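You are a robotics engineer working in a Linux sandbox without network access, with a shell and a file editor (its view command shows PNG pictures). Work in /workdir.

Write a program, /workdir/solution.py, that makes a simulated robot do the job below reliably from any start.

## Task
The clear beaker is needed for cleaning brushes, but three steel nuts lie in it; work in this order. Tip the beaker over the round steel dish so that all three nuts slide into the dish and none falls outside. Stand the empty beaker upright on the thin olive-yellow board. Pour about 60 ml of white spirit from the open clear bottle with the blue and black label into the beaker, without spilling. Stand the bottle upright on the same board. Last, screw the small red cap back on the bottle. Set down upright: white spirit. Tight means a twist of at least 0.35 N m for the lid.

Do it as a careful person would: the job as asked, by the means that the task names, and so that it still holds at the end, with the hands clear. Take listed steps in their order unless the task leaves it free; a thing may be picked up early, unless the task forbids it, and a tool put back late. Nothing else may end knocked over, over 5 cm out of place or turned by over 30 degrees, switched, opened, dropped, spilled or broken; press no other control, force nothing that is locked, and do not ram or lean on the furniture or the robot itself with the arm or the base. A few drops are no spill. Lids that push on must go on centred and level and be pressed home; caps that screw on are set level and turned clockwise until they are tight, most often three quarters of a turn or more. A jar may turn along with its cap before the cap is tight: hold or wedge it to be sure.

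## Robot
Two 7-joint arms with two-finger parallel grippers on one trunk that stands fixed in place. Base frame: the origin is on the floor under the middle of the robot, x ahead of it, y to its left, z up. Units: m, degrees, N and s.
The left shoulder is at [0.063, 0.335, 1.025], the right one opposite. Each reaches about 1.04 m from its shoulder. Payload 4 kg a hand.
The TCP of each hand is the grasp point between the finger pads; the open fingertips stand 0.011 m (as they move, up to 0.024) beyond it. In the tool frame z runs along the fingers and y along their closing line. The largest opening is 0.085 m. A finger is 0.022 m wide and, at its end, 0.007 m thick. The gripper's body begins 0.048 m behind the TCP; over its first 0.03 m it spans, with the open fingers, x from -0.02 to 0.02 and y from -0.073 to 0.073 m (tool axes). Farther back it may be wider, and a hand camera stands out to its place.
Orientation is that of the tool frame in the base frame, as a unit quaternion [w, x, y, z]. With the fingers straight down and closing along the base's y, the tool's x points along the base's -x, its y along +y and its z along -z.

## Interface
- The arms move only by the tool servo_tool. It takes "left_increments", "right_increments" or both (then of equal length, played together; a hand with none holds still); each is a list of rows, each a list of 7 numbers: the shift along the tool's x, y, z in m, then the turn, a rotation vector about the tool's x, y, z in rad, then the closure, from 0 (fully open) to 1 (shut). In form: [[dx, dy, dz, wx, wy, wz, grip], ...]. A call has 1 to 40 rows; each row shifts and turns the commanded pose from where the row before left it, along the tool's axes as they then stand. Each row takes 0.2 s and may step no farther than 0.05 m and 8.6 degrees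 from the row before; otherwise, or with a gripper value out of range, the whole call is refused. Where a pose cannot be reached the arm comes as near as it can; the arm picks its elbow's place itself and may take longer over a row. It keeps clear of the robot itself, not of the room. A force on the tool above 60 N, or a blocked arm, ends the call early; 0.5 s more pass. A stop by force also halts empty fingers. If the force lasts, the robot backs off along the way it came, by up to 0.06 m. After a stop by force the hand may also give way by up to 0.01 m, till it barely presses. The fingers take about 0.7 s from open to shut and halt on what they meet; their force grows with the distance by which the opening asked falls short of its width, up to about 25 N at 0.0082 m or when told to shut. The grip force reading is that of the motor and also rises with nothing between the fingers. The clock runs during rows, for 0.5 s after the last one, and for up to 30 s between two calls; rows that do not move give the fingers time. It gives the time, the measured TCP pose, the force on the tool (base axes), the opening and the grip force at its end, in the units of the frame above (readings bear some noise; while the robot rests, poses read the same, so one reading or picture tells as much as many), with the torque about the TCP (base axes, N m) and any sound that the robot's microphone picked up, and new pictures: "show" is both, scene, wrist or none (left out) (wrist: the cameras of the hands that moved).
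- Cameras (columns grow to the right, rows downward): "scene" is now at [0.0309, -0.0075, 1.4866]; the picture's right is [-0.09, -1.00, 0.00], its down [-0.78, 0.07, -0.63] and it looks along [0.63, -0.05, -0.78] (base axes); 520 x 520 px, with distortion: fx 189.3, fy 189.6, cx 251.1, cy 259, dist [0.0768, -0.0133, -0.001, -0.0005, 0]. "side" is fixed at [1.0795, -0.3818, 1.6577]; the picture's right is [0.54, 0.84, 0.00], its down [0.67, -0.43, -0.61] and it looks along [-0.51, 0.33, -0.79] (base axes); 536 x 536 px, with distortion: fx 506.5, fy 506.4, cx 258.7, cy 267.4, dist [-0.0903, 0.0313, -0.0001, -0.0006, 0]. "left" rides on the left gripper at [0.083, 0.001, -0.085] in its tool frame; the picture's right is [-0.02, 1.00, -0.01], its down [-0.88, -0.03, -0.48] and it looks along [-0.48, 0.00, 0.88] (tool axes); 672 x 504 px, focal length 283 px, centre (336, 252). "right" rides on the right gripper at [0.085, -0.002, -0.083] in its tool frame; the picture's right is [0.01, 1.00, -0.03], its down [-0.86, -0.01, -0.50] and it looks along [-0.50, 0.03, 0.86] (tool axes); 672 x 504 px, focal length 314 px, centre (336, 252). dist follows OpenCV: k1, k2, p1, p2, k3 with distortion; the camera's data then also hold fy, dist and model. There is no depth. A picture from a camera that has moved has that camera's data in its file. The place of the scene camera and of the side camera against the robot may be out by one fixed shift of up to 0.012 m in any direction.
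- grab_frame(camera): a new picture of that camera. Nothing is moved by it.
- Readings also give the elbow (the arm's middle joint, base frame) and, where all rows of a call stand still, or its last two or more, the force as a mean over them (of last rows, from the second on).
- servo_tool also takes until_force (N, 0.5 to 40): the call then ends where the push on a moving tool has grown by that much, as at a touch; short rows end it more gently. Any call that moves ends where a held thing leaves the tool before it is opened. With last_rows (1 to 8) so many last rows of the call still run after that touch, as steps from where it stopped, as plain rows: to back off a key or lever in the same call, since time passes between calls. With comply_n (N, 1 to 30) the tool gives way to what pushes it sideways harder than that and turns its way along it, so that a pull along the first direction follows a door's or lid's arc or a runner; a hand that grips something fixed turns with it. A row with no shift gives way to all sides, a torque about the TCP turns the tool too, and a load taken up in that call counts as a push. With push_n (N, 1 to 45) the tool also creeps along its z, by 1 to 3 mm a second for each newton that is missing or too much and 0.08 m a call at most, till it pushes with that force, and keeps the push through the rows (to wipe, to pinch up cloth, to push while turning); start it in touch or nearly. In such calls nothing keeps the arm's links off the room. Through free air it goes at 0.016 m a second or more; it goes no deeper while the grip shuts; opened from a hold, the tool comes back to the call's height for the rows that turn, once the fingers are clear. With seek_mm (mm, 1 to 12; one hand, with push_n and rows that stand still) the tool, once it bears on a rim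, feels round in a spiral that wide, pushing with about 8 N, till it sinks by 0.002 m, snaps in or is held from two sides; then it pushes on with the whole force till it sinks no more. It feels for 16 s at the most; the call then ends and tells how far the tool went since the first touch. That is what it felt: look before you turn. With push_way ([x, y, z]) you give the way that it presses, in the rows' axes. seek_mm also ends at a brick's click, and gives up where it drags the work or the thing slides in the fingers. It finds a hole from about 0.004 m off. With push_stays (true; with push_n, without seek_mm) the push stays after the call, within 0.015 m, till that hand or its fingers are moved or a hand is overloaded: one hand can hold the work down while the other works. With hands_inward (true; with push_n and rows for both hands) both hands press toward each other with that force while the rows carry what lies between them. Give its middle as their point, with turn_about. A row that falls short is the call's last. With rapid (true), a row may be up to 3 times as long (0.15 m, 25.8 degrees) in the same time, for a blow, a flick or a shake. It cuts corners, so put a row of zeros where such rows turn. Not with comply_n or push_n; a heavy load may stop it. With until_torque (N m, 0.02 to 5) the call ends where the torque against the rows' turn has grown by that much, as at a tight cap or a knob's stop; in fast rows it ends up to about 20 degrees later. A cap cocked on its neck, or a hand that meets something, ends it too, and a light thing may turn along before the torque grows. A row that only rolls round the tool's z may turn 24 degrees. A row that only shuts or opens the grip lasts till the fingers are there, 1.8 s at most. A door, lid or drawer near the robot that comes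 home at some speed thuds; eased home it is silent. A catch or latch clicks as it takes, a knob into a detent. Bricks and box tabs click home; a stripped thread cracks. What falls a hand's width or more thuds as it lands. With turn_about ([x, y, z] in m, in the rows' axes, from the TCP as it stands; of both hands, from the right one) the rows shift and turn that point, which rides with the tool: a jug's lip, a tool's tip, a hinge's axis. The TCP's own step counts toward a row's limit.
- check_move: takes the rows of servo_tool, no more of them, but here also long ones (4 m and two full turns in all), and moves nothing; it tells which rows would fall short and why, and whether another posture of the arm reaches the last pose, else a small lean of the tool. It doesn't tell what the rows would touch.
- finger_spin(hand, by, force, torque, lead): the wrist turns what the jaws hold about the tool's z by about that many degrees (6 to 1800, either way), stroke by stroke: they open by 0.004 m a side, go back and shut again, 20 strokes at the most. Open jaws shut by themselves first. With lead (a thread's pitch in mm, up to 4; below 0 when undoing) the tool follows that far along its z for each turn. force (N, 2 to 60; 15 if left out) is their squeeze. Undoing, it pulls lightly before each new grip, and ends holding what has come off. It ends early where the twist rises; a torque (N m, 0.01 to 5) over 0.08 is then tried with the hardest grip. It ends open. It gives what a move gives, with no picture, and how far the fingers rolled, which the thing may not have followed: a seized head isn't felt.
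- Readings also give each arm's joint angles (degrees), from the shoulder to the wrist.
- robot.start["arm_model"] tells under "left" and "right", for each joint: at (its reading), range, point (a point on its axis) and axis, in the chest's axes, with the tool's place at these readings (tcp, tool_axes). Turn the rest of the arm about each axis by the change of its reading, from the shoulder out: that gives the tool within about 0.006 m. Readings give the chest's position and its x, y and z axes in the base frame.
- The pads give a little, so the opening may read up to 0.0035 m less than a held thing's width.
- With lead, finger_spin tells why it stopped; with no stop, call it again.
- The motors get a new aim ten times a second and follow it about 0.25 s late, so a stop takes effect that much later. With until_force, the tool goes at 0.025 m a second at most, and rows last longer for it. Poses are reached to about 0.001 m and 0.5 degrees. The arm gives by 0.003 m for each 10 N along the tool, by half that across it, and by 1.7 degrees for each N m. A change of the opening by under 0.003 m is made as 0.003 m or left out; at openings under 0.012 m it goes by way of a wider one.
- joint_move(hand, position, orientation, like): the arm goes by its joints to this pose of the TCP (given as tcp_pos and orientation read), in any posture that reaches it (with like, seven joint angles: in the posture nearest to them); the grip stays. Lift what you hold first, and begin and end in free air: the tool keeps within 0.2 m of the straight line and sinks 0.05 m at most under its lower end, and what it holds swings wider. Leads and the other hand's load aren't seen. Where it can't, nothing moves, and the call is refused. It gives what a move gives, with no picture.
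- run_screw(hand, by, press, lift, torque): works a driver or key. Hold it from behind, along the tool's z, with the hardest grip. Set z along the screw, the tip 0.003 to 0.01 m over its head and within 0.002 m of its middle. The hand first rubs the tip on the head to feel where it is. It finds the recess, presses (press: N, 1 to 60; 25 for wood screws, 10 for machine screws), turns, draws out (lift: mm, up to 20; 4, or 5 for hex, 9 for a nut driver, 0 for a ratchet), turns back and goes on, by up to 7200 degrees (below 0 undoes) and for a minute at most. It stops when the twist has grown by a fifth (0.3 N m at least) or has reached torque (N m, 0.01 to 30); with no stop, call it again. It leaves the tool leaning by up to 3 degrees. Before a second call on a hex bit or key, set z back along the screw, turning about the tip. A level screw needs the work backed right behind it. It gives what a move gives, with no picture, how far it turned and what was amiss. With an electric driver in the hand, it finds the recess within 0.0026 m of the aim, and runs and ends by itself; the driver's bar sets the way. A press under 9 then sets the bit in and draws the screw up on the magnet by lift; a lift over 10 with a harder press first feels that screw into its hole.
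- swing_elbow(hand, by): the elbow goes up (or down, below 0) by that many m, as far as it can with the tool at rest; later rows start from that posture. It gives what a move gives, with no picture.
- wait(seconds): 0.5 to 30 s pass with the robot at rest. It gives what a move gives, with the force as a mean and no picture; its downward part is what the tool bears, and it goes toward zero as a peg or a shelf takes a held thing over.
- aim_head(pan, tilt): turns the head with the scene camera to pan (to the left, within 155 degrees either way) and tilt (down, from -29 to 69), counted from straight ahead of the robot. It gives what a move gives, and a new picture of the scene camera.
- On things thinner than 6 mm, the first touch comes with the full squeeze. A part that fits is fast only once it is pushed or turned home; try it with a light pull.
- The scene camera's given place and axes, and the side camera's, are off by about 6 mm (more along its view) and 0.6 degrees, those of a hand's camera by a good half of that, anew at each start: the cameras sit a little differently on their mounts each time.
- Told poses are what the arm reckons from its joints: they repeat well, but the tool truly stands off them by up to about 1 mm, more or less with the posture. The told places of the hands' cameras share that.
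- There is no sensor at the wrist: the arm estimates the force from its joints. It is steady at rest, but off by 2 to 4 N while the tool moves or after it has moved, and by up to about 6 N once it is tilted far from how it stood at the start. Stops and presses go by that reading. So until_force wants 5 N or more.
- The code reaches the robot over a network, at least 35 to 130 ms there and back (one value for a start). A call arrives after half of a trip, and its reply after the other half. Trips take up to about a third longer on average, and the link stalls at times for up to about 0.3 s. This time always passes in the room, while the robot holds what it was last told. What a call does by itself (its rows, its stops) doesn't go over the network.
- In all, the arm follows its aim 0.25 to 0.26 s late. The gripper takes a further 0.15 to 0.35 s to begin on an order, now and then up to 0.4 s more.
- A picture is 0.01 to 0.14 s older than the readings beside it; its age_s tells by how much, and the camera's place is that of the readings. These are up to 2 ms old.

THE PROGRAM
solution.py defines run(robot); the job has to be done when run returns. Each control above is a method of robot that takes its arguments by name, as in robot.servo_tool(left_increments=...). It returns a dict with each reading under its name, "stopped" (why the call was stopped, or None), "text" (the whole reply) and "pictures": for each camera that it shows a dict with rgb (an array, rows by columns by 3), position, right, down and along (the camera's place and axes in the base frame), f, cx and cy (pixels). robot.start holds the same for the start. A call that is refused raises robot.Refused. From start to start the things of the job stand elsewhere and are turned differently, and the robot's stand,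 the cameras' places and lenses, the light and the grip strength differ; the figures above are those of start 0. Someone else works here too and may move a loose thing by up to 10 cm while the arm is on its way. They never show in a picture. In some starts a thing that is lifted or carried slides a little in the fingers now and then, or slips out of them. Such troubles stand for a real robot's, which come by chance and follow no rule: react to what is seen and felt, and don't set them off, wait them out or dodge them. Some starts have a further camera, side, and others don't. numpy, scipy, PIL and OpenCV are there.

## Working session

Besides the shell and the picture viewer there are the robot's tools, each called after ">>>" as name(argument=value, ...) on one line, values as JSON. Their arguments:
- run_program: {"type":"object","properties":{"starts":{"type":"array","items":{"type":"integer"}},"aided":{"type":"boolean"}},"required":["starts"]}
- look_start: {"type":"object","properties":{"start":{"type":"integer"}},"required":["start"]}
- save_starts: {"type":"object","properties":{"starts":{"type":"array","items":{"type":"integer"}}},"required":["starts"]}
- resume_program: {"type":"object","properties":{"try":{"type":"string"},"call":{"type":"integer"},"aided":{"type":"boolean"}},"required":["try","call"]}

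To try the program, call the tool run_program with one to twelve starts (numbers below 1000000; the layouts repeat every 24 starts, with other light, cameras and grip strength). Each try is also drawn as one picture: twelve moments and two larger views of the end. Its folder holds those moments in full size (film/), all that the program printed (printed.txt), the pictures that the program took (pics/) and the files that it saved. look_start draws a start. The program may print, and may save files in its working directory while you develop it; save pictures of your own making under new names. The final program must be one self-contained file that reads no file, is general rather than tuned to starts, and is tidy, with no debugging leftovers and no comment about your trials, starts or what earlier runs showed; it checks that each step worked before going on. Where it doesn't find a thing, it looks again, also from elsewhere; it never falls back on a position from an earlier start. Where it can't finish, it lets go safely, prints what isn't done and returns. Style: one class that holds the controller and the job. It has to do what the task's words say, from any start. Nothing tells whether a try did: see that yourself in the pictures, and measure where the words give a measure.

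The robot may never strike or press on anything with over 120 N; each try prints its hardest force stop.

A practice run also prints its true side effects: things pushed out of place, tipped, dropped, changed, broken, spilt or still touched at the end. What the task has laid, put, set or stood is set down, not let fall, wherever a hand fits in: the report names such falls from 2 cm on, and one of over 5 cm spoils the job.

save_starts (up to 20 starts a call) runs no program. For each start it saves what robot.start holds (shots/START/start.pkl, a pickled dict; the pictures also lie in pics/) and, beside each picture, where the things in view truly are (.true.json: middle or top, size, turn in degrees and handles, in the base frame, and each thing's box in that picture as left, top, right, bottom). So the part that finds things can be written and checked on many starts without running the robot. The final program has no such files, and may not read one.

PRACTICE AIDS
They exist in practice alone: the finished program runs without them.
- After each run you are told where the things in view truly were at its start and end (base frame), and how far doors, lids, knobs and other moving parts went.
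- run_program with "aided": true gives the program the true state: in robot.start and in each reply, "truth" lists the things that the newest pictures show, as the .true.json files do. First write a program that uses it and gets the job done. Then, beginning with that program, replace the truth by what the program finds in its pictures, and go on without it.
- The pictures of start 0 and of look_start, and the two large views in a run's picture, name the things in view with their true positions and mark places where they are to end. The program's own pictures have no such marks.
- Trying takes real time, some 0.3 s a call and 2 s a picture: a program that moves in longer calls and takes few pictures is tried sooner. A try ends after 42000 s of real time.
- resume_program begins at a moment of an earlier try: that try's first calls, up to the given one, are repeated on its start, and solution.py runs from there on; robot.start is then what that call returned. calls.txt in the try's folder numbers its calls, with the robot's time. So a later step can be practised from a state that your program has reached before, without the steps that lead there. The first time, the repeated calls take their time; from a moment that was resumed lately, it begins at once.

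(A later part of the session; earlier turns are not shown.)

```bash
cd /workdir && cat src/a_head.py src/b_img.py
```

```text
"""Empty a beaker into a dish, fill it with 60 ml of white spirit and cap the bottle.

The left hand handles the beaker, watches the pour and steadies the bottle; the right hand
pours and screws the cap on. All places come from the two hand cameras. Lengths are in metres,
angles in degrees. A pose is a 4 x 4 matrix in the base frame; a thing's own frame lies in the
middle of its foot, with z along its axis.
"""
import time
from itertools import combinations, product
from types import SimpleNamespace

import cv2
import numpy as np
from scipy.ndimage import gaussian_filter1d
from scipy.optimize import least_squares
from scipy.spatial.transform import Rotation, Slerp

HANDS = ("left", "right")
OTHER = {"left": "right", "right": "left"}
UP = np.array([0.0, 0.0, 1.0])

RADIUS = {"beaker": 0.0355, "dish": 0.074, "bottle": 0.038, "cap": 0.0175}
HEIGHT = {"beaker": 0.095, "dish": 0.042, "bottle": 0.243, "cap": 0.022}
BOARD_SIZE = (0.113, 0.24, 0.004)
MOUTH = {"beaker": 0.035, "bottle": 0.0125}
CAP_SEAT = 0.227
TIGHT = 0.37

JAW_SPAN = 0.085
STAND_OFF = 0.07
CARRY_HEIGHT = 0.046

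DOSE = 60
ML_PER_METRE = 3330
AFTERFLOW_TIME = 0.9
# At this tilt nothing runs from the bottle, yet its collar is in the left camera's view.
PAUSE_TILT = 65

# Where each hand looks at the bench from: (place, yaw, pitch). It rests at the first.
LOOKOUTS = {
    "right": [((0.50, -0.33, 1.10), 0, 50), ((0.50, -0.10, 1.08), 25, 35),
              ((0.53, -0.12, 1.10), -15, 60)],
    "left": [((0.50, 0.36, 1.08), 0, 50), ((0.52, 0.10, 1.05), -35, 35),
             ((0.55, 0.16, 1.04), 10, 60)]}
# Grasps from the side: (height over the foot, pitch), the best first.
BEAKER_GRASPS = [(0.053, 20), (0.058, 30)]
BOTTLE_GRASPS = [(0.10, 12), (0.11, 22)]
STEADYING_GRASPS = [(0.085, 12), (0.11, 15), (0.125, 25)]
# Grasps on the cap: (pitch, turn of one stroke).
CAP_GRASPS = [(90, 160), (75, 120), (60, 90), (50, 80), (45, 70), (40, 60)]
# Tipping: (tilt, height of the lip over the receiver's foot, lip short of its middle).
TIP_STAGES = np.array([
    (0, 0.144, 0.11), (30, 0.116, 0.065), (60, 0.092, 0.04), (75, 0.072, 0.04), (90, 0.055, 0.04),
    (100, 0.046, 0.04), (110, 0.04, 0.04), (122, 0.04, 0.036)])
POUR_STAGES = np.array([
    (0, 0.285, 0.11), (30, 0.255, 0.05), (50, 0.197, 0.02), (60, 0.165, 0.013),
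    (70, 0.132, 0.009), (78, 0.117, 0.008), (86, 0.113, 0.008), (100, 0.112, 0.008)])

# Circles by which the things are recognised: (colour, where it lies, radius, height).
RINGS = {"beaker": [("dark", "on", 0.0347, 0.0942)],
         "nut": [("dark", "beside", 0.0045, 0.011), ("dark", "beside", 0.0095, 0.011)],
         "dish": [("dark", "beside", 0.0745, 0.042)],
         "label": [("dark", "above", 0.0376, 0.022), ("blue", "below", 0.0376, 0.14)],
         "collar": [("pink", "on", 0.0154, 0.2212)],
         "cap": [("red", "above", 0.0167, 0.001), ("red", "below", 0.016, 0.0205)]}
RINGS["bottle"] = RINGS["label"] + [("pink", "above", 0.017, 0.2185)]
RINGS["neck"] = RINGS["collar"] + [("dark", "on", 0.0125, 0.2425)]
CONTRAST = {"dark": 0.2, "blue": 0.25, "red": 0.7, "pink": 0.35, "olive": 0.5}
# Edges of an open finger's pad in the tool frame, each with the brighter side to its right.
PAD_EDGES = np.array([
    [(11, 43.9, -24), (11, 43.9, 7)], [(11, 49, -2), (11, 49, -24)],
    [(11, 48.2, -26), (11, 44.7, -26)], [(-11, 42.5, 7), (-11, 42.5, -18)],
    [(7, 42.5, 11.3), (-7, 42.5, 11.3)]]) / 1000
# Spheres (x, y, z, radius) round the wrist, knuckles, fingers and cameras, in the tool frame.
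HAND_SPHERES = np.array(
    [[0, 0, z, 0.044] for z in (-0.11, -0.15, -0.19, -0.23, -0.27)]
    + [[0, 0, -0.31, 0.055], [0.088, 0, -0.093, 0.025], [-0.048, 0, -0.095, 0.026]]
    + [[x, side * y, z, r] for side in (-1, 1) for x, y, z, r in (
        (0, 0.053, -0.068, 0.023), (0, 0.055, -0.04, 0.021), (0, 0.047, -0.018, 0.012),
        (0, 0.045, 0.002, 0.011), (0.065, 0.028, -0.15, 0.022))])
# The same for the things that are carried, in their own frames.
LOAD_SPHERES = {
    name: np.array([[(r - 0.004) * np.cos(a), (r - 0.004) * np.sin(a), z, 0.004]
                    for z, r in rings for a in np.arange(12) * np.pi / 6])
    for name, rings in {
        "beaker": [(z, 0.037) for z in (0.004, 0.026, 0.048, 0.07, 0.091)],
        "bottle": [(0.004, 0.038), (0.05, 0.038), (0.1, 0.038), (0.155, 0.038), (0.18, 0.029),
                   (0.2, 0.02), (0.222, 0.0175), (0.239, 0.014)],
        "cap": [(0.004, 0.0175)]}.items()}


def unit(vector):
    return vector / np.linalg.norm(vector, axis=-1, keepdims=True)


def heading(angle):
    """Level unit vector(s) at this azimuth."""
    angle = np.radians(angle)
    return np.stack([np.cos(angle), np.sin(angle), np.zeros_like(angle)], axis=-1)


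def ring(radius, height):
    return radius * heading(np.arange(0, 360, 7.5)) + height * UP


def azimuth(vector):
    return np.degrees(np.arctan2(vector[..., 1], vector[..., 0]))


def turn(axis, angle):
    return Rotation.from_rotvec(np.multiply.outer(angle, axis), degrees=True).as_matrix()


def frame(position, rotation=np.eye(3)):
    pose = np.tile(np.eye(4), np.shape(position)[:-1] + (1, 1))
    pose[..., :3, :3], pose[..., :3, 3] = rotation, position
    return pose


def shifted(pose, shift):
    return frame(shift) @ pose


def turned(pose, point, axis, angle):
    """The pose after a turn about an axis through a point."""
    return frame(point, turn(axis, angle)) @ frame(-point) @ pose


def aim(yaw, pitch):
    """Tool orientation with the camera on top, pointing to yaw and down by pitch."""
    level = np.array([[0.0, 0.0, 1.0], [0.0, -1.0, 0.0], [1.0, 0.0, 0.0]])
    return turn(UP, yaw) @ turn([0, 1, 0], pitch) @ level


def pointing(pose):
    """The yaw of a tool whose jaws close level."""
    return azimuth(pose[:3, 1]) + 90


def backed(pose, distance, rise=0.0):
    """The pose drawn back level from where the fingers point, and raised."""
    return shifted(pose, rise * UP - distance * heading(pointing(pose)))


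def carried(pose, points):
    """Points given in the frame(s) of a pose, in the base frame."""
    return points @ np.swapaxes(pose[..., :3, :3], -1, -2) + pose[..., None, :3, 3]


def gap(first, second):
    """Distance and angle between two poses."""
    cosine = (np.sum(first[:3, :3] * second[:3, :3]) - 1) / 2
    return (np.linalg.norm(first[:3, 3] - second[:3, 3]),
            np.degrees(np.arccos(np.clip(cosine, -1, 1))))


def mileage(way, step, swing):
    """Steps of at most this length and angle that it takes to get to each pose of a way."""
    legs = [max(np.max(np.divide(gap(a, b), (step, swing))), 1e-6) for a, b in zip(way, way[1:])]
    return np.concatenate([[0.0], np.cumsum(legs)])


def between(way, marks, at):
    """Poses interpolated along a way whose own poses lie at the given marks."""
    way, at = np.asarray(way), np.clip(at, marks[0], marks[-1])
    poses = np.tile(np.eye(4), (len(at), 1, 1))
    poses[:, :3, :3] = Slerp(marks, Rotation.from_matrix(way[:, :3, :3]))(at).as_matrix()
    for axis in range(3):
        poses[:, axis, 3] = np.interp(at, marks, way[:, axis, 3])
    return poses


def dense(way):
    marks = mileage(way, 0.015, 8)
    return between(way, marks, np.linspace(0, marks[-1], int(marks[-1]) + 2))


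def cheapest(plans):
    """The choice with the least cost among (cost, choice) pairs."""
    cost, choice = min(plans, key=lambda plan: plan[0])
    if cost > 60:
        raise RuntimeError("there is no room for the arm")
    return choice


def blurred(image, sigma):
    return cv2.GaussianBlur(image, (0, 0), sigma)


def ramp(value, low, high):
    return np.clip((value - low) / (high - low), 0, 1)


def tint(rgb, colour):
    """How well each pixel of a picture, scaled to the bench's colour, matches a colour."""
    red, green, blue = np.moveaxis(np.log(blurred(rgb, 0.8) + 0.05), -1, 0)
    if colour == "red":
        return ramp(red - green, 0.3, 0.8)
    if colour == "pink":
        return ramp(red - green, 0, 0.8)
    if colour == "blue":
        return ramp(blue - red, 0.2, 1.5)
    if colour == "green":
        return ramp(green - red, 0.25, 0.55) * (green > blue)
    if colour == "olive":
        yellow = green - blue - 1.5 * np.maximum(np.abs(red - green) - 0.1, 0)
        return ramp(yellow, 0.05, 0.3) * ramp(green, -0.9, -0.45)
    return -(red + green) / 2


def lattice(xs, ys, z):
    return np.stack(np.broadcast_arrays(xs[:, None], ys[None, :], z), axis=-1)


def lookup(image, pixels):
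    """An image's values at an array of pixels; nan outside the picture."""
    table = np.clip(pixels, -9, 9999).astype(np.float32).reshape(len(pixels), -1, 2)
    values = cv2.remap(image, table, None, cv2.INTER_LINEAR, borderValue=(np.nan,) * 4)
    return values.reshape(pixels.shape[:-1] + image.shape[2:])


def search(score, spans, steps):
    """The offsets within these spans that score best, and their score, by ever finer grids.

    The score is given the offsets and the grid's coarseness, which falls from one toward zero.
    """
    counts = np.ceil(np.divide(spans, steps))
    grid = np.multiply(steps, list(product(*(np.arange(-count, count + 1) for count in counts))))
    around = np.multiply(steps, list(product((-1, 0, 1), repeat=len(steps))))
    for level, kept in enumerate((24, 12, 6, 3, 2, 2, 1, 1, 1, 1)):
        parts = np.array_split(grid, len(grid) // 1000 + 1)
        scores = np.concatenate([score(part, 0.7**level) for part in parts])
        best = grid[np.argsort(-scores)[:kept]]
        grid = (best[:, None] + 0.7 ** (level + 1) * around).reshape(-1, len(steps))
    return best[0], scores.max()
```

```bash
cd /workdir && cat src/c_ctrl.py
```

```text
class Job:
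    """The arms' controller, the perception and the steps of the job.

    A thing that isn't found raises LookupError, a move or grip that fails RuntimeError.
    """

    def __init__(self, robot):
        self.robot = robot
        self.now = robot.start
        model = robot.start["arm_model"]
        joints = np.array(model["left"]["point"] + [model["left"]["tcp"]])
        self.links = np.linalg.norm(np.diff(joints[1::2], axis=0), axis=1)
        chest = np.array(robot.start["chest position"])
        self.shoulder = {hand: chest + model[hand]["point"][1] for hand in HANDS}
        self.sense = {hand: -np.sign(model[hand]["axis"][0][2]) for hand in HANDS}
        self.goal = {hand: self.pose(hand) for hand in HANDS}
        self.opening = dict.fromkeys(HANDS, JAW_SPAN)
        self.load = dict.fromkeys(HANDS)
        self.mount_error = {hand: np.eye(4) for hand in HANDS}
        self.first_views = [self.view(hand, robot.start["pictures"][hand]) for hand in HANDS]
        self.white = {}
        self.outline = {name: [(colour, side, ring(*size)) for colour, side, *size in rings]
                        for name, rings in RINGS.items()}
        self.bench = None
        self.back = None
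        self.board = None
        self.at = {}
        self.missing = None
        self.tilt = 68.0
        self.amount = 0.0
        self.cap_home = None
        self.cap_pose = None
        self.stroke = None
        self.cap_grip = None

    # ---------------------------------------------------------------- controller

    def pose(self, hand):
        w, x, y, z = self.now[f"{hand}_orientation"]
        return frame(self.now[f"{hand}_tcp_pos"], Rotation.from_quat([x, y, z, w]).as_matrix())

    def rows(self, hand, poses):
        """Rows of servo_tool that lead from the commanded pose through these poses."""
        poses = np.concatenate([[self.goal[hand]], poses])
        steps = np.linalg.inv(poses[:-1]) @ poses[1:]
        closure = np.full(len(steps), np.clip(1 - self.opening[hand] / JAW_SPAN, 0, 1))
        turns = Rotation.from_matrix(steps[:, :3, :3]).as_rotvec()
        return np.column_stack([steps[:, :3, 3], turns, closure]).tolist()

    def servo(self, hand, poses, **options):
        """One call with a row for each pose. Tells whether it ran to its end."""
        options[f"{hand}_increments"] = self.rows(hand, poses)
        self.now = self.robot.servo_tool(**options)
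        short = any("out of reach" in key for key in self.now)
        self.goal[hand] = self.pose(hand) if short or self.now["stopped"] else poses[-1]
        if short and gap(self.goal[hand], poses[-1])[0] > 0.008:
            raise RuntimeError(f"the {hand} arm cannot reach far enough")
        return not self.now["stopped"]

    def move(self, hand, way, step=0.025, swing=6.0):
        """Follow a way through free air, starting and stopping gently."""
        way = [self.goal[hand], *way]
        marks = mileage(way, step, swing)
        ends = np.linspace(0, marks[-1], int(marks[-1] // 38) + 2)
        for begin, end in zip(ends, ends[1:]):
            count = int(np.ceil(end - begin)) + 2
            rank = np.arange(1, count + 1)
            progress = np.cumsum(np.minimum(3, np.minimum(rank, rank[::-1])))
            at = begin + (end - begin) * progress / progress[-1]
            if not self.servo(hand, between(way, marks, at)):
                raise RuntimeError(self.now["stopped"])

    def swing_to(self, hand, pose):
        """Go to a pose by the joints, which also unwinds the arm."""
        x, y, z, w = Rotation.from_matrix(pose[:3, :3]).as_quat().tolist()
        try:
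            self.now = self.robot.joint_move(
                hand=hand, position=pose[:3, 3].tolist(), orientation=[w, x, y, z],
                like=self.posture(hand, pose[None])[0][0].tolist())
        except self.robot.Refused:
            if self.back and self.cost(hand, dense([self.goal[hand], pose]), self.load[hand]) > 10:
                raise
            self.move(hand, [pose])
        self.goal[hand] = self.pose(hand) if self.now["stopped"] else pose
        if self.now["stopped"]:
            raise RuntimeError(self.now["stopped"])

    def lower(self, hand, depth, force=6.0):
        """Go down until something bears the hand or its load. Tells whether something did."""
        drops = np.arange(0.002, depth + 0.001, 0.002)
        poses = [shifted(self.goal[hand], -drop * UP) for drop in drops]
        return not self.servo(hand, poses, until_force=force)

    def jaws(self, hand, opening):
        """Ask for an opening; gives the opening and the grip force once they have settled."""
        self.opening[hand] = opening
        for _ in range(2):
            self.servo(hand, [self.goal[hand]] * 2)
        return self.now[f"{hand}_grip_width"], self.now[f"{hand}_grip_force"]

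    def squeeze(self, hand):
        """Grip the thin-walled bottle gently, but in one go: the jaws chatter at a light touch."""
        felt = self.jaws(hand, 2 * RADIUS["bottle"] - 0.0115)[1]
        if 5 < felt < 11:
            felt = self.jaws(hand, self.opening[hand] - 0.0031)[1]
        if felt < 6:
            raise RuntimeError("the bottle is not between the fingers")

    def pinch(self, hand, name):
        width, felt = self.jaws(hand, 0.0)
        if abs(width - 2 * RADIUS[name]) > 0.005 or felt < 6:
            raise RuntimeError(f"the {name} is not between the fingers")

    def holds(self, hand):
        return (self.now[f"{hand}_grip_force"] > 5
                and self.now[f"{hand}_grip_width"] > 1.5 * RADIUS[self.load[hand].name])

    # ---------------------------------------------------------------- planning

    def posture(self, hand, poses):
        """Elbow-up joint angles along these poses, and the wrist's distance from the shoulder."""
        upper, fore, tool = self.links
        wrist = poses[:, :3, 3] - tool * poses[:, :3, 2] - self.shoulder[hand]
        reach = np.linalg.norm(wrist, axis=1)
        bend = np.arccos(np.clip((reach**2 - upper**2 - fore**2) / (2 * upper * fore), -1, 1))
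        lean = (np.arccos(wrist[:, 2] / reach)
                - np.arctan2(fore * np.sin(bend), upper + fore * np.cos(bend)))
        pan = np.radians(azimuth(wrist))
        forearm = Rotation.from_euler("ZYZ", np.c_[pan, lean + bend, np.full(len(pan), np.pi)])
        rest = forearm.inv().as_matrix() @ poses[:, :3, :3]
        side = -1 if rest[0, 0, 2] < rest[0, 2, 0] else 1
        roll = np.arctan2(side * rest[:, 1, 2], side * rest[:, 0, 2])
        flex = -side * np.arccos(np.clip(rest[:, 2, 2], -1, 1))
        spin = np.arctan2(side * rest[:, 2, 1], -side * rest[:, 2, 0])
        sense = self.sense[hand]
        joints = np.c_[-sense * pan, lean, 0 * pan, bend, sense * roll, flex, sense * spin]
        return np.degrees(joints), reach

    def forward(self, hand, joints):
        """Tool poses for rows of joint angles, good to about two centimetres."""
        sense = self.sense[hand]
        joints = joints * [-sense, 1, sense, 1, sense, 1, sense]
        rotation, position = Rotation.identity(), self.shoulder[hand]
        for index, length in enumerate(self.links):
            rotation *= Rotation.from_euler("ZY", joints[:, 2 * index:2 * index + 2], degrees=True)
            position = position + rotation.apply(length * UP)
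        rotation *= Rotation.from_euler("Z", joints[:, 6:] + 180, degrees=True)
        return np.array([frame(*pair) for pair in zip(position, rotation.as_matrix())])

    def body(self, hand, load):
        """Spheres round a hand and its load, in the tool frame."""
        spheres = HAND_SPHERES.copy()
        if load is None:
            return spheres
        own = LOAD_SPHERES[load.name]
        return np.vstack([spheres, np.c_[carried(load.seat, own[:, :3]), own[:, 3]]])

    def crowding(self, hand, poses, load=None, ignore=(), floor=0.016):
        """How far the hand and its load come too near to things, at the worst of these poses."""
        spheres = self.body(hand, load)
        points, radii = carried(poses, spheres[:, :3]), spheres[:, 3]
        height = points[..., 2] - radii - self.bench
        normal, limit = self.back
        lacks = [floor - height[:, :len(HAND_SPHERES)].min(), 0.005 - height.min(),
                 0.02 - (limit - points @ normal - radii).min()]
        for name, foot in self.at.items():
            if name not in ignore:
                out = np.linalg.norm(points[..., :2] - foot[:2], axis=-1) - RADIUS[name]
                over = points[..., 2] - foot[2] - HEIGHT[name]
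                distance = (np.hypot(np.maximum(out, 0), np.maximum(over, 0))
                            + np.minimum(np.maximum(out, over), 0))
                lacks.append(0.02 - (distance - radii).min())
        others = self.body(OTHER[hand], self.load[OTHER[hand]])
        centres = carried(self.goal[OTHER[hand]], others[:, :3])
        apart = np.linalg.norm(points[:, :, None] - centres, axis=-1)
        lacks.append(0.03 - (apart - radii[:, None] - others[:, 3]).min())
        return np.sum((np.maximum(lacks, 0) / 0.01) ** 2)

    def strain(self, hand, poses):
        """How near the arm comes to its joints' ends or to a straight wrist at these poses."""
        joints, reach = self.posture(hand, poses)
        roll, flex, spin = np.abs(np.unwrap(joints[:, 4:].T, period=360))
        lacks = [(0.29 - reach.min()) / 0.015, (reach.max() - 0.69) / 0.015,
                 (flex.max() - 103) / 5, (32 - flex.min()) / 12,
                 (roll.max() - 125) / 20, (spin.max() - 140) / 10]
        return np.sum(np.maximum(lacks, 0) ** 2)

    def cost(self, hand, way, load=None, **allowances):
        poses = np.asarray(way)
        return self.strain(hand, poses) + self.crowding(hand, poses, load, **allowances)

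    def bearing(self, hand, point):
        return azimuth(point - self.shoulder[hand])

    def travel(self, hand, pose):
        """Go to a pose by the joints, rising first and coming down last as far as is needed."""
        start, load = self.goal[hand], self.load[hand]
        now = np.array(self.now[f"{hand}_joint angles"])

        def price(rises):
            first, last = shifted(start, rises[0] * UP), shifted(pose, rises[1] * UP)
            arc = self.forward(hand, np.linspace(now, self.posture(hand, last[None])[0][0], 16))
            arc[:, :3, 3] += np.linspace((first - arc[0])[:3, 3], (last - arc[-1])[:3, 3], 16)
            ends = sum(self.cost(hand, dense(leg), load) for leg in ([start, first], [last, pose]))
            return ends + 2 * sum(rises) + 2 * self.crowding(hand, arc, load)

        before, after = min(product((0, 0.05, 0.12, 0.2, 0.3), repeat=2), key=price)
        if before:
            self.move(hand, [shifted(start, before * UP)])
        self.swing_to(hand, shifted(pose, after * UP))
        if after:
            self.move(hand, [pose])

    def route(self, hand, start, end):
        """The best way for carrying the hand's load upright between two poses."""
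        outward = heading(self.bearing(hand, (start + end)[:3, 3] / 2))
        share = np.linspace(0, 1, 13)
        plans = []
        for rise, bulge in product((0, 0.02, 0.05, 0.11), (0, 0.04, -0.04, 0.09, -0.09, -0.14)):
            middle = between([start, end], [0, 1], share)
            middle[:, :3, 3] += bulge * np.sin(np.pi * share)[:, None] * outward
            middle[:, 2, 3] = np.maximum(middle[:, 2, 3], end[2, 3] + rise)
            way = [start, *middle, end]
            price = self.cost(hand, dense(way), self.load[hand]) + 6 * rise + 2 * abs(bulge)
            plans.append((price, way))
        return cheapest(plans)

    def side_grasp(self, hand, name, foot, styles):
        """The best grasp from the side on a thing, among these (height, pitch) styles."""
        plans = []
        for (rank, (height, pitch)), skew in product(enumerate(styles), range(-60, 61, 10)):
            grasp = frame(foot + height * UP, aim(self.bearing(hand, foot) + skew, pitch))
            way = [grasp, backed(grasp, STAND_OFF / 2), backed(grasp, STAND_OFF),
                   self.overlook(grasp)]
            price = self.cost(hand, way, ignore=[name]) + (skew / 60) ** 2 + 0.3 * rank
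            plans.append((price, grasp))
        return cheapest(plans)

    @staticmethod
    def overlook(grasp):
        """A pose behind and above a side grasp, from which the camera sees the whole thing."""
        pose = backed(grasp, STAND_OFF + 0.03, 0.11)
        return turned(pose, pose[:3, 3], pose[:3, 1], -12)

    def upright(self, hand, foot, yaw):
        """Tool pose that holds the load upright on this spot, the fingers pointing to yaw."""
        tool = np.linalg.inv(self.load[hand].seat)
        return frame(foot, turn(UP, yaw - pointing(tool))) @ tool

    def tilted(self, hand, target, stage, side, yaw):
        """Tool pose that holds the load tilted toward a target, the fingers pointing to yaw.

        The stage is the tilt, the lip's height over the target and how far short of it the
        lip stays. The load leans to the azimuth side, counted from the fingers.
        """
        tilt, height, short = stage
        name, tool = self.load[hand].name, np.linalg.inv(self.load[hand].seat)
        lip = HEIGHT[name] * UP + MOUTH[name] * heading(0)
        tool = frame(-lip, turn(UP, -pointing(tool) - side)) @ tool
        tool = frame(-short * heading(0), turn([0, 1, 0], tilt)) @ tool
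        return frame(target + height * UP, turn(UP, yaw - azimuth(tool[:3, 2]))) @ tool

    def over_rim(self, pose):
        """The tool pose, raised as far as the hand needs to stay clear of the dish's rim."""
        rim = self.at["dish"] + ring(RADIUS["dish"], HEIGHT["dish"])
        offsets = carried(pose, HAND_SPHERES[:, :3])[:, None] - rim
        overlap = (HAND_SPHERES[:, 3:] + 0.005) ** 2 - np.sum(offsets[..., :2] ** 2, axis=-1)
        lacks = np.sqrt(overlap[overlap > 0]) - offsets[overlap > 0, 2]
        return shifted(pose, lacks.max(initial=0) * UP)

    def tipping(self, hand, name, stages, sides):
        """The best (side, yaw) for tipping the hand's load over a thing."""
        target, plans = self.at[name], []
        for (rank, side), skew in product(enumerate(sides), range(-50, 51, 10)):
            style = side, self.bearing(hand, target) + skew
            way = np.array([self.tilted(hand, target, stage, *style) for stage in stages])
            price = self.cost(hand, way, self.load[hand], ignore=[name]) + self.crowding(hand, way)
            plans.append((price + (skew / 60) ** 2 + 0.2 * rank, style, way))
        for _, style, way in sorted(plans, key=lambda plan: plan[0])[:12]:
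            if self.reachable(hand, way):
                return style
        raise RuntimeError(f"the arm cannot tip its load over the {name}")

    def reachable(self, hand, way):
        """Ask the robot whether the arm can follow a way from where it is."""
        way = [self.goal[hand], *way]
        marks = mileage(way, 0.03, 10)
        rows = self.rows(hand, between(way, marks, np.linspace(0, marks[-1], 41)[1:]))
        reply = self.robot.check_move(**{f"{hand}_increments": rows})
        return not any("would fall short" in key for key in reply)
```

```bash
cd /workdir && cat src/d_see.py
```

```text
    # ---------------------------------------------------------------- cameras

    def view(self, hand, picture):
        axes = np.column_stack([picture["right"], picture["down"], picture["along"]])
        return SimpleNamespace(
            hand=hand, rgb=picture["rgb"].astype(np.float32), tints={}, focal=picture["f"],
            centre=np.array([picture["cx"], picture["cy"]]) - 0.5, tool=self.pose(hand),
            mount=np.linalg.inv(self.pose(hand)) @ frame(picture["position"], axes))

    def look(self, hand):
        return self.view(hand, self.robot.grab_frame(camera=hand)["pictures"][hand])

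    def camera(self, view):
        return view.tool @ self.mount_error[view.hand] @ view.mount

    def project(self, view, points):
        camera = self.camera(view)
        local = (points - camera[:3, 3]) @ camera[:3, :3]
        return view.centre + view.focal * local[..., :2] / np.maximum(local[..., 2:], 1e-3)

    def cast(self, view, pixels, height):
        """Where the rays through these pixels meet a level plane."""
        camera = self.camera(view)
        rays = np.c_[(pixels - view.centre) / view.focal, np.ones(len(pixels))] @ camera[:3, :3].T
        return camera[:3, 3] + rays * (height - camera[2, 3]) / rays[:, 2:]

    def tinted(self, view, colour):
        if colour not in view.tints:
            view.tints[colour] = tint(view.rgb / self.white[view.hand], colour)
        return view.tints[colour]

    def sample(self, view, colour, points):
        return lookup(self.tinted(view, colour), self.project(view, points))

    def votes(self, views, colour, points, strength=0.5):
        """In how many of the views each of these points has a colour."""
        return sum(self.sample(view, colour, points) > strength for view in views)

    def around(self, view, colour, curves, reach):
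        """A colour's strength about this far left, right, ahead and behind along some curves."""
        pixels = self.project(view, curves)
        distance = np.linalg.norm(curves - self.camera(view)[:3, 3], axis=-1, keepdims=True)
        ahead = unit(np.gradient(pixels, axis=-2)) * (1.2 + reach * view.focal / distance)
        left = ahead[..., ::-1] * [1, -1]
        return [lookup(self.tinted(view, colour), pixels + offset)
                for offset in (left, -left, ahead, -ahead)]

    def balance(self, views):
        """Take the bench's colour as each camera's white."""
        points = lattice(np.arange(0.6, 0.85, 0.01), np.arange(-0.3, 0.6, 0.01), self.bench)
        for hand in HANDS:
            seen = [lookup(view.rgb, self.project(view, points))
                    for view in views if view.hand == hand]
            self.white[hand] = np.nanmedian(seen, axis=(0, 1, 2))

    def find_mount(self, views):
        """Find how far a camera is shifted on its hand by where it sees the open fingers."""
        rgb = np.exp(np.mean([np.log(view.rgb + 1) for view in views], axis=0))
        still = SimpleNamespace(**{**vars(views[0]), "rgb": rgb, "tints": {}, "tool": np.eye(4)})
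        ends = np.concatenate([PAD_EDGES, PAD_EDGES[:, ::-1] * [1, -1, 1]])
        edges = np.linspace(ends[:, 0], ends[:, 1], 8, axis=1)

        def score(shifts, coarse):
            curves = edges - shifts[:, None, None]
            left, right, *_ = self.around(still, "dark", curves, 0.001 * coarse)
            return np.nan_to_num(left - right).mean(axis=(1, 2))

        self.mount_error[still.hand][:3, 3] += search(score, [0.014] * 3, [0.002] * 3)[0]

    def matches(self, views):
        """Pairs of views, with the pixels at which both show the same stains of the bench."""
        points = lattice(np.arange(0.45, 1, 0.0015), np.arange(-0.55, 0.75, 0.0015), self.bench)
        seeds = np.float32(np.mgrid[20:850:16, 20:350:16].reshape(2, -1).T)
        maps = []
        for view in views:
            grey = np.nan_to_num(self.sample(view, "dark", points), nan=-9)
            plain = (np.abs(grey) < 0.7) & (self.sample(view, "olive", points) < 0.5)
            grain = blurred(grey, 1.2) - blurred(grey, 5)
            grain /= np.sqrt(blurred(grain**2, 9)) + 1e-4
            maps.append((view, np.uint8(np.clip(128 + 40 * grain, 0, 255)),
                         lookup(cv2.blur(np.float32(plain), (35, 35)), seeds) > 0.99))
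        for (first, one, plain), (second, other, also_plain) in combinations(maps, 2):
            here = seeds[plain & also_plain]
            if len(here) > 5:
                there, found, error = cv2.calcOpticalFlowPyrLK(
                    one, other, here, None, winSize=(31, 31), maxLevel=2)
                places = np.array([lookup(points, here), lookup(points, there)])
                good = (found[:, 0] > 0) & (error[:, 0] < 22) & np.isfinite(places[1, :, 0])
                yield [(view, self.project(view, place[good]))
                       for view, place in zip((first, second), places)]

    def calibrate(self, views):
        """Find how the cameras truly sit on the hands, and the bench's height."""
        def agreement(height):
            grid = lattice(np.arange(0.4, 1, 0.005), np.arange(-0.6, 0.7, 0.005), height)
            votes = self.votes(views, "olive", grid)
            return np.sum(votes**3) / (np.sum(votes) + 1)

        def misfit(values):
            self.bench = values[6]
            for hand, twist in zip(HANDS, values[:6].reshape(2, 3)):
                self.mount_error[hand][:3, :3] = Rotation.from_rotvec(twist).as_matrix()
            gaps = [np.subtract(*(self.cast(*side, self.bench)[:, :2] for side in pair)).ravel()
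                    for pair in pairs]
            return np.concatenate([*gaps, 0.15 * values[:6]])

        heights = np.arange(0.66, 0.86, 0.005)
        self.bench = heights.mean()
        self.balance(views)
        for hand in HANDS:
            self.find_mount([view for view in views if view.hand == hand])
        self.bench = max(heights, key=agreement)
        values = np.append(np.zeros(6), self.bench)
        for _ in range(2):
            pairs = list(self.matches(views))
            values = least_squares(misfit, values, loss="cauchy", f_scale=0.001).x
            misfit(values)

    # ---------------------------------------------------------------- finding things

    def likeness(self, views, name, poses, slack):
        """How much of a thing's outline each view shows, for each of these poses of it."""
        scores = []
        for view, (colour, side, curve) in product(views, self.outline[name]):
            curves, reach = carried(poses, curve), slack + (0.0018 if side == "on" else 0.0003)
            left, right, ahead, behind = self.around(view, colour, curves, reach)
            if side == "on":
                contrast = np.minimum(ahead, behind) - np.maximum(left, right)
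            elif side == "beside":
                contrast = np.abs(left - right) - np.abs(ahead - behind)
            else:
                outward = curves - curves.mean(axis=1, keepdims=True)
                near = np.sum(outward * (self.camera(view)[:3, 3] - curves), axis=-1) > 0
                sign = np.where(near == (side == "above"), 1, -1)
                contrast = sign * (left - right) - np.abs(ahead - behind)
            scores.append(np.tanh(np.fmax(contrast, 0) / CONTRAST[colour]).mean(axis=-1))
        return np.reshape(scores, (len(views), -1, len(poses))).mean(axis=1)

    def locate(self, views, name, pose, spans):
        """Shift a thing from a pose to where the views show it; also gives each view's score."""
        sight = np.mean([unit(pose[:3, 3] + self.outline[name][-1][2].mean(axis=0)
                              - self.camera(view)[:3, 3]) for view in views], axis=0)
        axes = np.array([pose[:3, 0], pose[:3, 1], unit(sight)])

        def score(offsets, coarse):
            shifts = offsets @ axes
            seen = self.likeness(views, name, shifted(pose, shifts), 0.002 * coarse)
            return np.sum(seen**2, axis=0) - 0.02 * (shifts[:, 2] / 0.005) ** 2

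        pose = shifted(pose, search(score, [*spans, 0], [0.004] * 3)[0] @ axes)
        return pose[:3, 3], self.likeness(views, name, pose[None], 0.0003)[:, 0]

    def find_back(self, views):
        """The front of the green machine limits how far the hands may reach."""
        grid = lattice(np.arange(0.6, 1.25, 0.005), np.arange(-0.3, 0.9, 0.005), self.bench)
        points = grid[cv2.medianBlur(np.uint8(self.votes(views, "green", grid) >= 2), 5) > 0]
        if not len(points):
            raise LookupError("the back of the bench is not in sight")
        depths = points @ heading(np.arange(-16, 17)).T
        fronts = np.percentile(depths, 0.3, axis=0)
        best = np.argmax(np.sum(depths < fronts + 0.015, axis=0))
        self.back = heading(best - 16), fronts[best] - 0.045

    def find_board(self, views):
        """Fit a rectangle round the olive patch on the bench that is most like the board."""
        top, (normal, limit) = self.bench + BOARD_SIZE[2], self.back
        grid = lattice(np.arange(0.35, 1.05, 0.0015), np.arange(-0.55, 0.4, 0.0015), top)
        boxes = []
        for strength in (0.3, 0.55, 0.85):
            votes = self.votes(views, "olive", grid, strength) * (grid @ normal < limit + 0.03)
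            count, labels, stats, _ = cv2.connectedComponentsWithStats(
                cv2.medianBlur(np.uint8(votes >= max(2, votes.max() / 2)), 7))
            boxes += [cv2.minAreaRect(np.float32(1000 * grid[labels == label][:, :2]))
                      for label in range(1, count) if stats[label, cv2.CC_STAT_AREA] > 8000]
        misfits = [np.abs(np.sort(box[1]) / 1000 - BOARD_SIZE[:2]).max() for box in boxes]
        if min(misfits, default=1) > 0.03:
            raise LookupError("the board is not in sight")
        box = boxes[np.argmin(misfits)]
        middle, sides = np.array(box[:2]) / 1000
        self.board = SimpleNamespace(middle=np.append(middle, top), length=max(sides),
                                     width=min(sides), axis=heading(box[2] + 90 * np.argmax(sides)))
        corners = np.c_[cv2.boxPoints(box) / 1000 - middle, np.zeros(4)]
        self.outline["board"] = [("olive", "beside", np.linspace(start, end, 14)[1:-1])
                                 for start, end in zip(corners, np.roll(corners, 1, axis=0))]

    def lookout(self, hand, index=0, focus=None):
        """A pose from which a hand overlooks the bench, or looks at one place on it."""
        place, yaw, pitch = LOOKOUTS[hand][index]
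        if focus is not None:
            sight = unit(focus - place)
            yaw = np.clip(azimuth(sight), -55, 55)
            pitch = np.clip(np.degrees(np.arcsin(-sight[2])) - 15, 20, 55)
        return frame(place, aim(yaw, pitch))

    def look_around(self, focus=None):
        """Views from all lookouts of the free hands."""
        free, views = [hand for hand in LOOKOUTS if self.load[hand] is None], []
        go = self.swing_to if self.back is None else self.travel
        for hand in free:
            go(hand, self.lookout(hand))
        for hand, index in product(free, (1, 2, 0)):
            go(hand, self.lookout(hand, index, focus))
            views.append(self.look(hand))
        return views

    def find(self, name, views, near=None):
        """Search for a thing near a place, or else all over the bench."""
        if name == "board":
            self.find_board(views)
            return
        middle, spans = ([0.7, 0.05], (0.26, 0.62)) if near is None else (near[:2], (0.2, 0.2))
        place, scores = self.locate(views, name, frame([*middle, self.bench]), spans)
        if name == "cap":
            self.cap_pose = self.cap_lie(views, place)
            scores = self.likeness(views, name, self.cap_pose[None], 0.0003)[:, 0]
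        if np.sort(scores)[-2] < 0.23:
            raise LookupError(f"the {name} is not in sight")
        self.at[name] = place

    def cap_lie(self, views, place):
        """The pose of the cap at a place: upright, upside down or on its side."""
        def poses(offsets):
            rotations = turn(UP, offsets[:, 2]) @ turn([0, 1, 0], tilt)
            middles = (place + offsets) * [1, 1, 0] + (self.bench + rest) * UP
            return frame(middles, rotations) @ frame(-half * UP)

        def score(offsets, coarse):
            return np.sum(self.likeness(views, "cap", poses(offsets), 0.002 * coarse) ** 2, axis=0)

        def hollowness(view, end):
            facing = unit(end[:3, 3] - self.camera(view)[:3, 3]) @ end[:3, 2]
            rings = carried(end, np.array([ring(0.0148, 0), ring(0.008, 0)]))
            rim, middle = np.median(lookup(view.rgb, self.project(view, rings))[..., 0], axis=1)
            return max(facing - 0.3, 0) * np.nan_to_num(0.87 - middle / (rim + 1))

        half, fits = HEIGHT["cap"] / 2, []
        for tilt, rest in ((0, half), (90, RADIUS["cap"])):
            offset, seen = search(score, [0.012, 0.012, tilt], [0.004, 0.004, 15])
            fits.append((-seen, poses(offset[None])[0]))
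        pose = cheapest(fits)
        ends = pose, pose @ frame(2 * half * UP, turn([0, 1, 0], 180))
        return max(ends, key=lambda end: sum(hollowness(view, end) for view in views))

    def survey(self):
        """Find the bench and all things; look again from elsewhere for what isn't seen."""
        views = self.first_views + self.look_around()
        self.calibrate(views)
        self.find_back(views)
        for name in ("board", *RADIUS):
            try:
                self.find(name, views)
            except LookupError:
                self.find(name, [view for side in (-0.3, 0.4)
                                 for view in self.look_around(np.array([0.7, side, self.bench]))])
        self.cap_home = self.at["cap"].copy()

    def find_missing(self):
        name, place = self.missing
        views = self.look_around(place)
        try:
            self.find(name, views, place)
        except LookupError:
            self.find(name, views + self.look_around())
        self.missing = None

    def spotted(self, name, place, views):
        """Where a thing is that should be at this place. The last view is the newest.

        No other place nearby may look much more like it. The dish is seen past the beaker in
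        the hand, whose rim looks alike, so it is judged by its own outline alone.
        """
        part = "label" if name == "bottle" else name
        found, scores = self.locate(views, part, frame(place), (0.008, 0.008))
        if name == "dish":
            rim = self.sample(views[-1], "dark", found + ring(RADIUS[name], HEIGHT[name]))
            needed = 0.4 * np.isfinite(rim).mean()
        else:
            rival, (its_score,) = self.locate(views[-1:], part, frame(place), (0.11, 0.11))
            needed = 0.7 * its_score if np.linalg.norm(rival - found) > 0.01 else 0
        if scores[-1] < max(needed, 0.12):
            self.missing = name, place
            raise LookupError(f"the {name} is not where it was")
        return found if len(views) > 1 or np.linalg.norm(found - place) > 0.005 else place

    def track(self, name, views):
        self.at[name] = self.spotted(name, self.at[name], views)

    def find_neck(self, views, near):
        """The x and y of the neck of the bottle, which stands near this place."""
        place, scores = self.locate(views, "neck", frame(near), (0.016, 0.016))
        if scores.max() < 0.12:
            raise LookupError("the bottle's neck is not in sight")
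        return place[:2]

    def pivot(self, view, part):
        """The angle by which a part of the bottle shows it to have turned between the pads.

        The collar alone does not tell a turn from a shift, so it is hardly allowed to shift.
        """
        def score(offsets, coarse):
            angles, shifts = offsets[:, 0], offsets[:, 1:]
            poses = self.pose("right") @ frame(shifts, turn([0, 1, 0], angles)) @ seat
            seen = self.likeness([view], part, poses, 0.002 * coarse + 0.0003)[0]
            return seen - np.abs(shifts) @ [stiffness, 0, stiffness]

        seat, stiffness = self.load["right"].seat, 30 if part == "collar" else 5
        (angle, *_), seen = search(score, [24, 0, 0.012, 0.008], [2, 0.004, 0.004, 0.004])
        if seen < 0.18:
            raise LookupError(f"the {part} is not in sight")
        return angle if abs(angle) > 3.5 else 0.0

    def allow_for_pivot(self, view, part):
        load = self.load["right"]
        load.seat = turned(load.seat, np.zeros(3), [0, 1, 0], self.pivot(view, part))

    def check_load(self, hand):
        """Make sure that the load is still held. Tells how far it has slid since the last look.

        It slides down rather than up or outward, and leans sideways if it drags on the bench.
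        """
        load, view, width = self.load[hand], self.look(hand), self.now[f"{hand}_grip_width"]
        squash = (width + 0.0025) / (2 * RADIUS["bottle"]) if load.name == "bottle" else 1
        tool = view.tool @ np.diag([1, squash, 1, 1])
        axes = np.array([load.seat[:3, 2], np.cross([0, 1, 0], load.seat[:3, 2])])

        def score(slips, coarse):
            leans = frame(np.zeros_like(slips), turn(axes[1], slips[:, 2]))
            poses = tool @ leans @ shifted(load.seat, slips[:, :2] @ axes)
            seen = self.likeness([view], load.name, poses, 0.0015 * coarse + 0.0003)[0]
            rarity = np.maximum(slips / [0.04, 0.02, 50], -slips / [0.08, 0.02, 50])
            return seen * np.exp(-np.sum(rarity**2, axis=1))

        slip, seen = search(score, [0.051, 0.009, 16], [0.003, 0.003, 4])
        if seen < 0.045 or not self.holds(hand):
            raise RuntimeError(f"the {load.name} has slipped from the fingers")
        if seen < 1.25 * search(score, [0, 0, 0], [0.0007, 0.0007, 1])[1]:
            return 0.0
        load.seat, load.slid = shifted(load.seat, slip[:2] @ axes), load.slid + slip[:2]
        return np.linalg.norm(slip[:2])

    def beaker_is_empty(self):
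        view = self.look("left")
        places = lattice(*[np.arange(-25, 26) / 1000] * 2, 0)
        places = places[np.linalg.norm(places, axis=-1) < 0.025]
        poses = view.tool @ self.load["left"].seat @ frame(places)
        return self.likeness([view], "nut", poses, 0.0003).max() < 0.46

    def gauge(self, view):
        """The millilitres in the beaker, and how bluish its bottom is.

        The first drops lay a bluish film on the olive board; more liquid shows as a pale band
        on the beaker's front wall, whose wavy top is followed column by column.
        """
        foot, pitch = self.at["beaker"], 0.0003
        front = azimuth(self.camera(view)[:3, 3] - foot) + np.arange(-55, 55, 0.5)
        wall = foot + 0.033 * heading(front) + np.arange(-35, 200)[:, None, None] * pitch * UP
        colours = np.log(np.nan_to_num(lookup(view.rgb, self.project(view, wall))) + 8)
        haze = np.mean(colours[50:150] @ [-1, 0, 1])
        pale = cv2.morphologyEx(blurred(colours @ [0.25, 0.25, 0.5], 2), cv2.MORPH_OPEN,
                                np.ones((9, 25)))
        rises = pale[8:70] - pale[:62]
        upward = np.argmax(rises, axis=0) + np.arange(10, 170)[:, None]
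        dimmest = np.minimum.accumulate(np.take_along_axis(pale, upward, axis=0))
        falls = dimmest[:-8] - dimmest[8:]
        banded = np.minimum(rises.max(axis=0), falls.max(axis=0)) > 0.07
        if banded.mean() < 0.4:
            return 0.0, haze
        depths = (np.argmax(falls, axis=0)[banded] + 10) * pitch
        return ML_PER_METRE * np.percentile(depths, [30, 50, 70]).mean(), haze

    def contents(self):
        """The gauge's mean over a few views, which evens out the sloshing, and the last view."""
        views = [self.look("left") for _ in range(3)]
        return *np.mean([self.gauge(view) for view in views], axis=0), views[-1]
```

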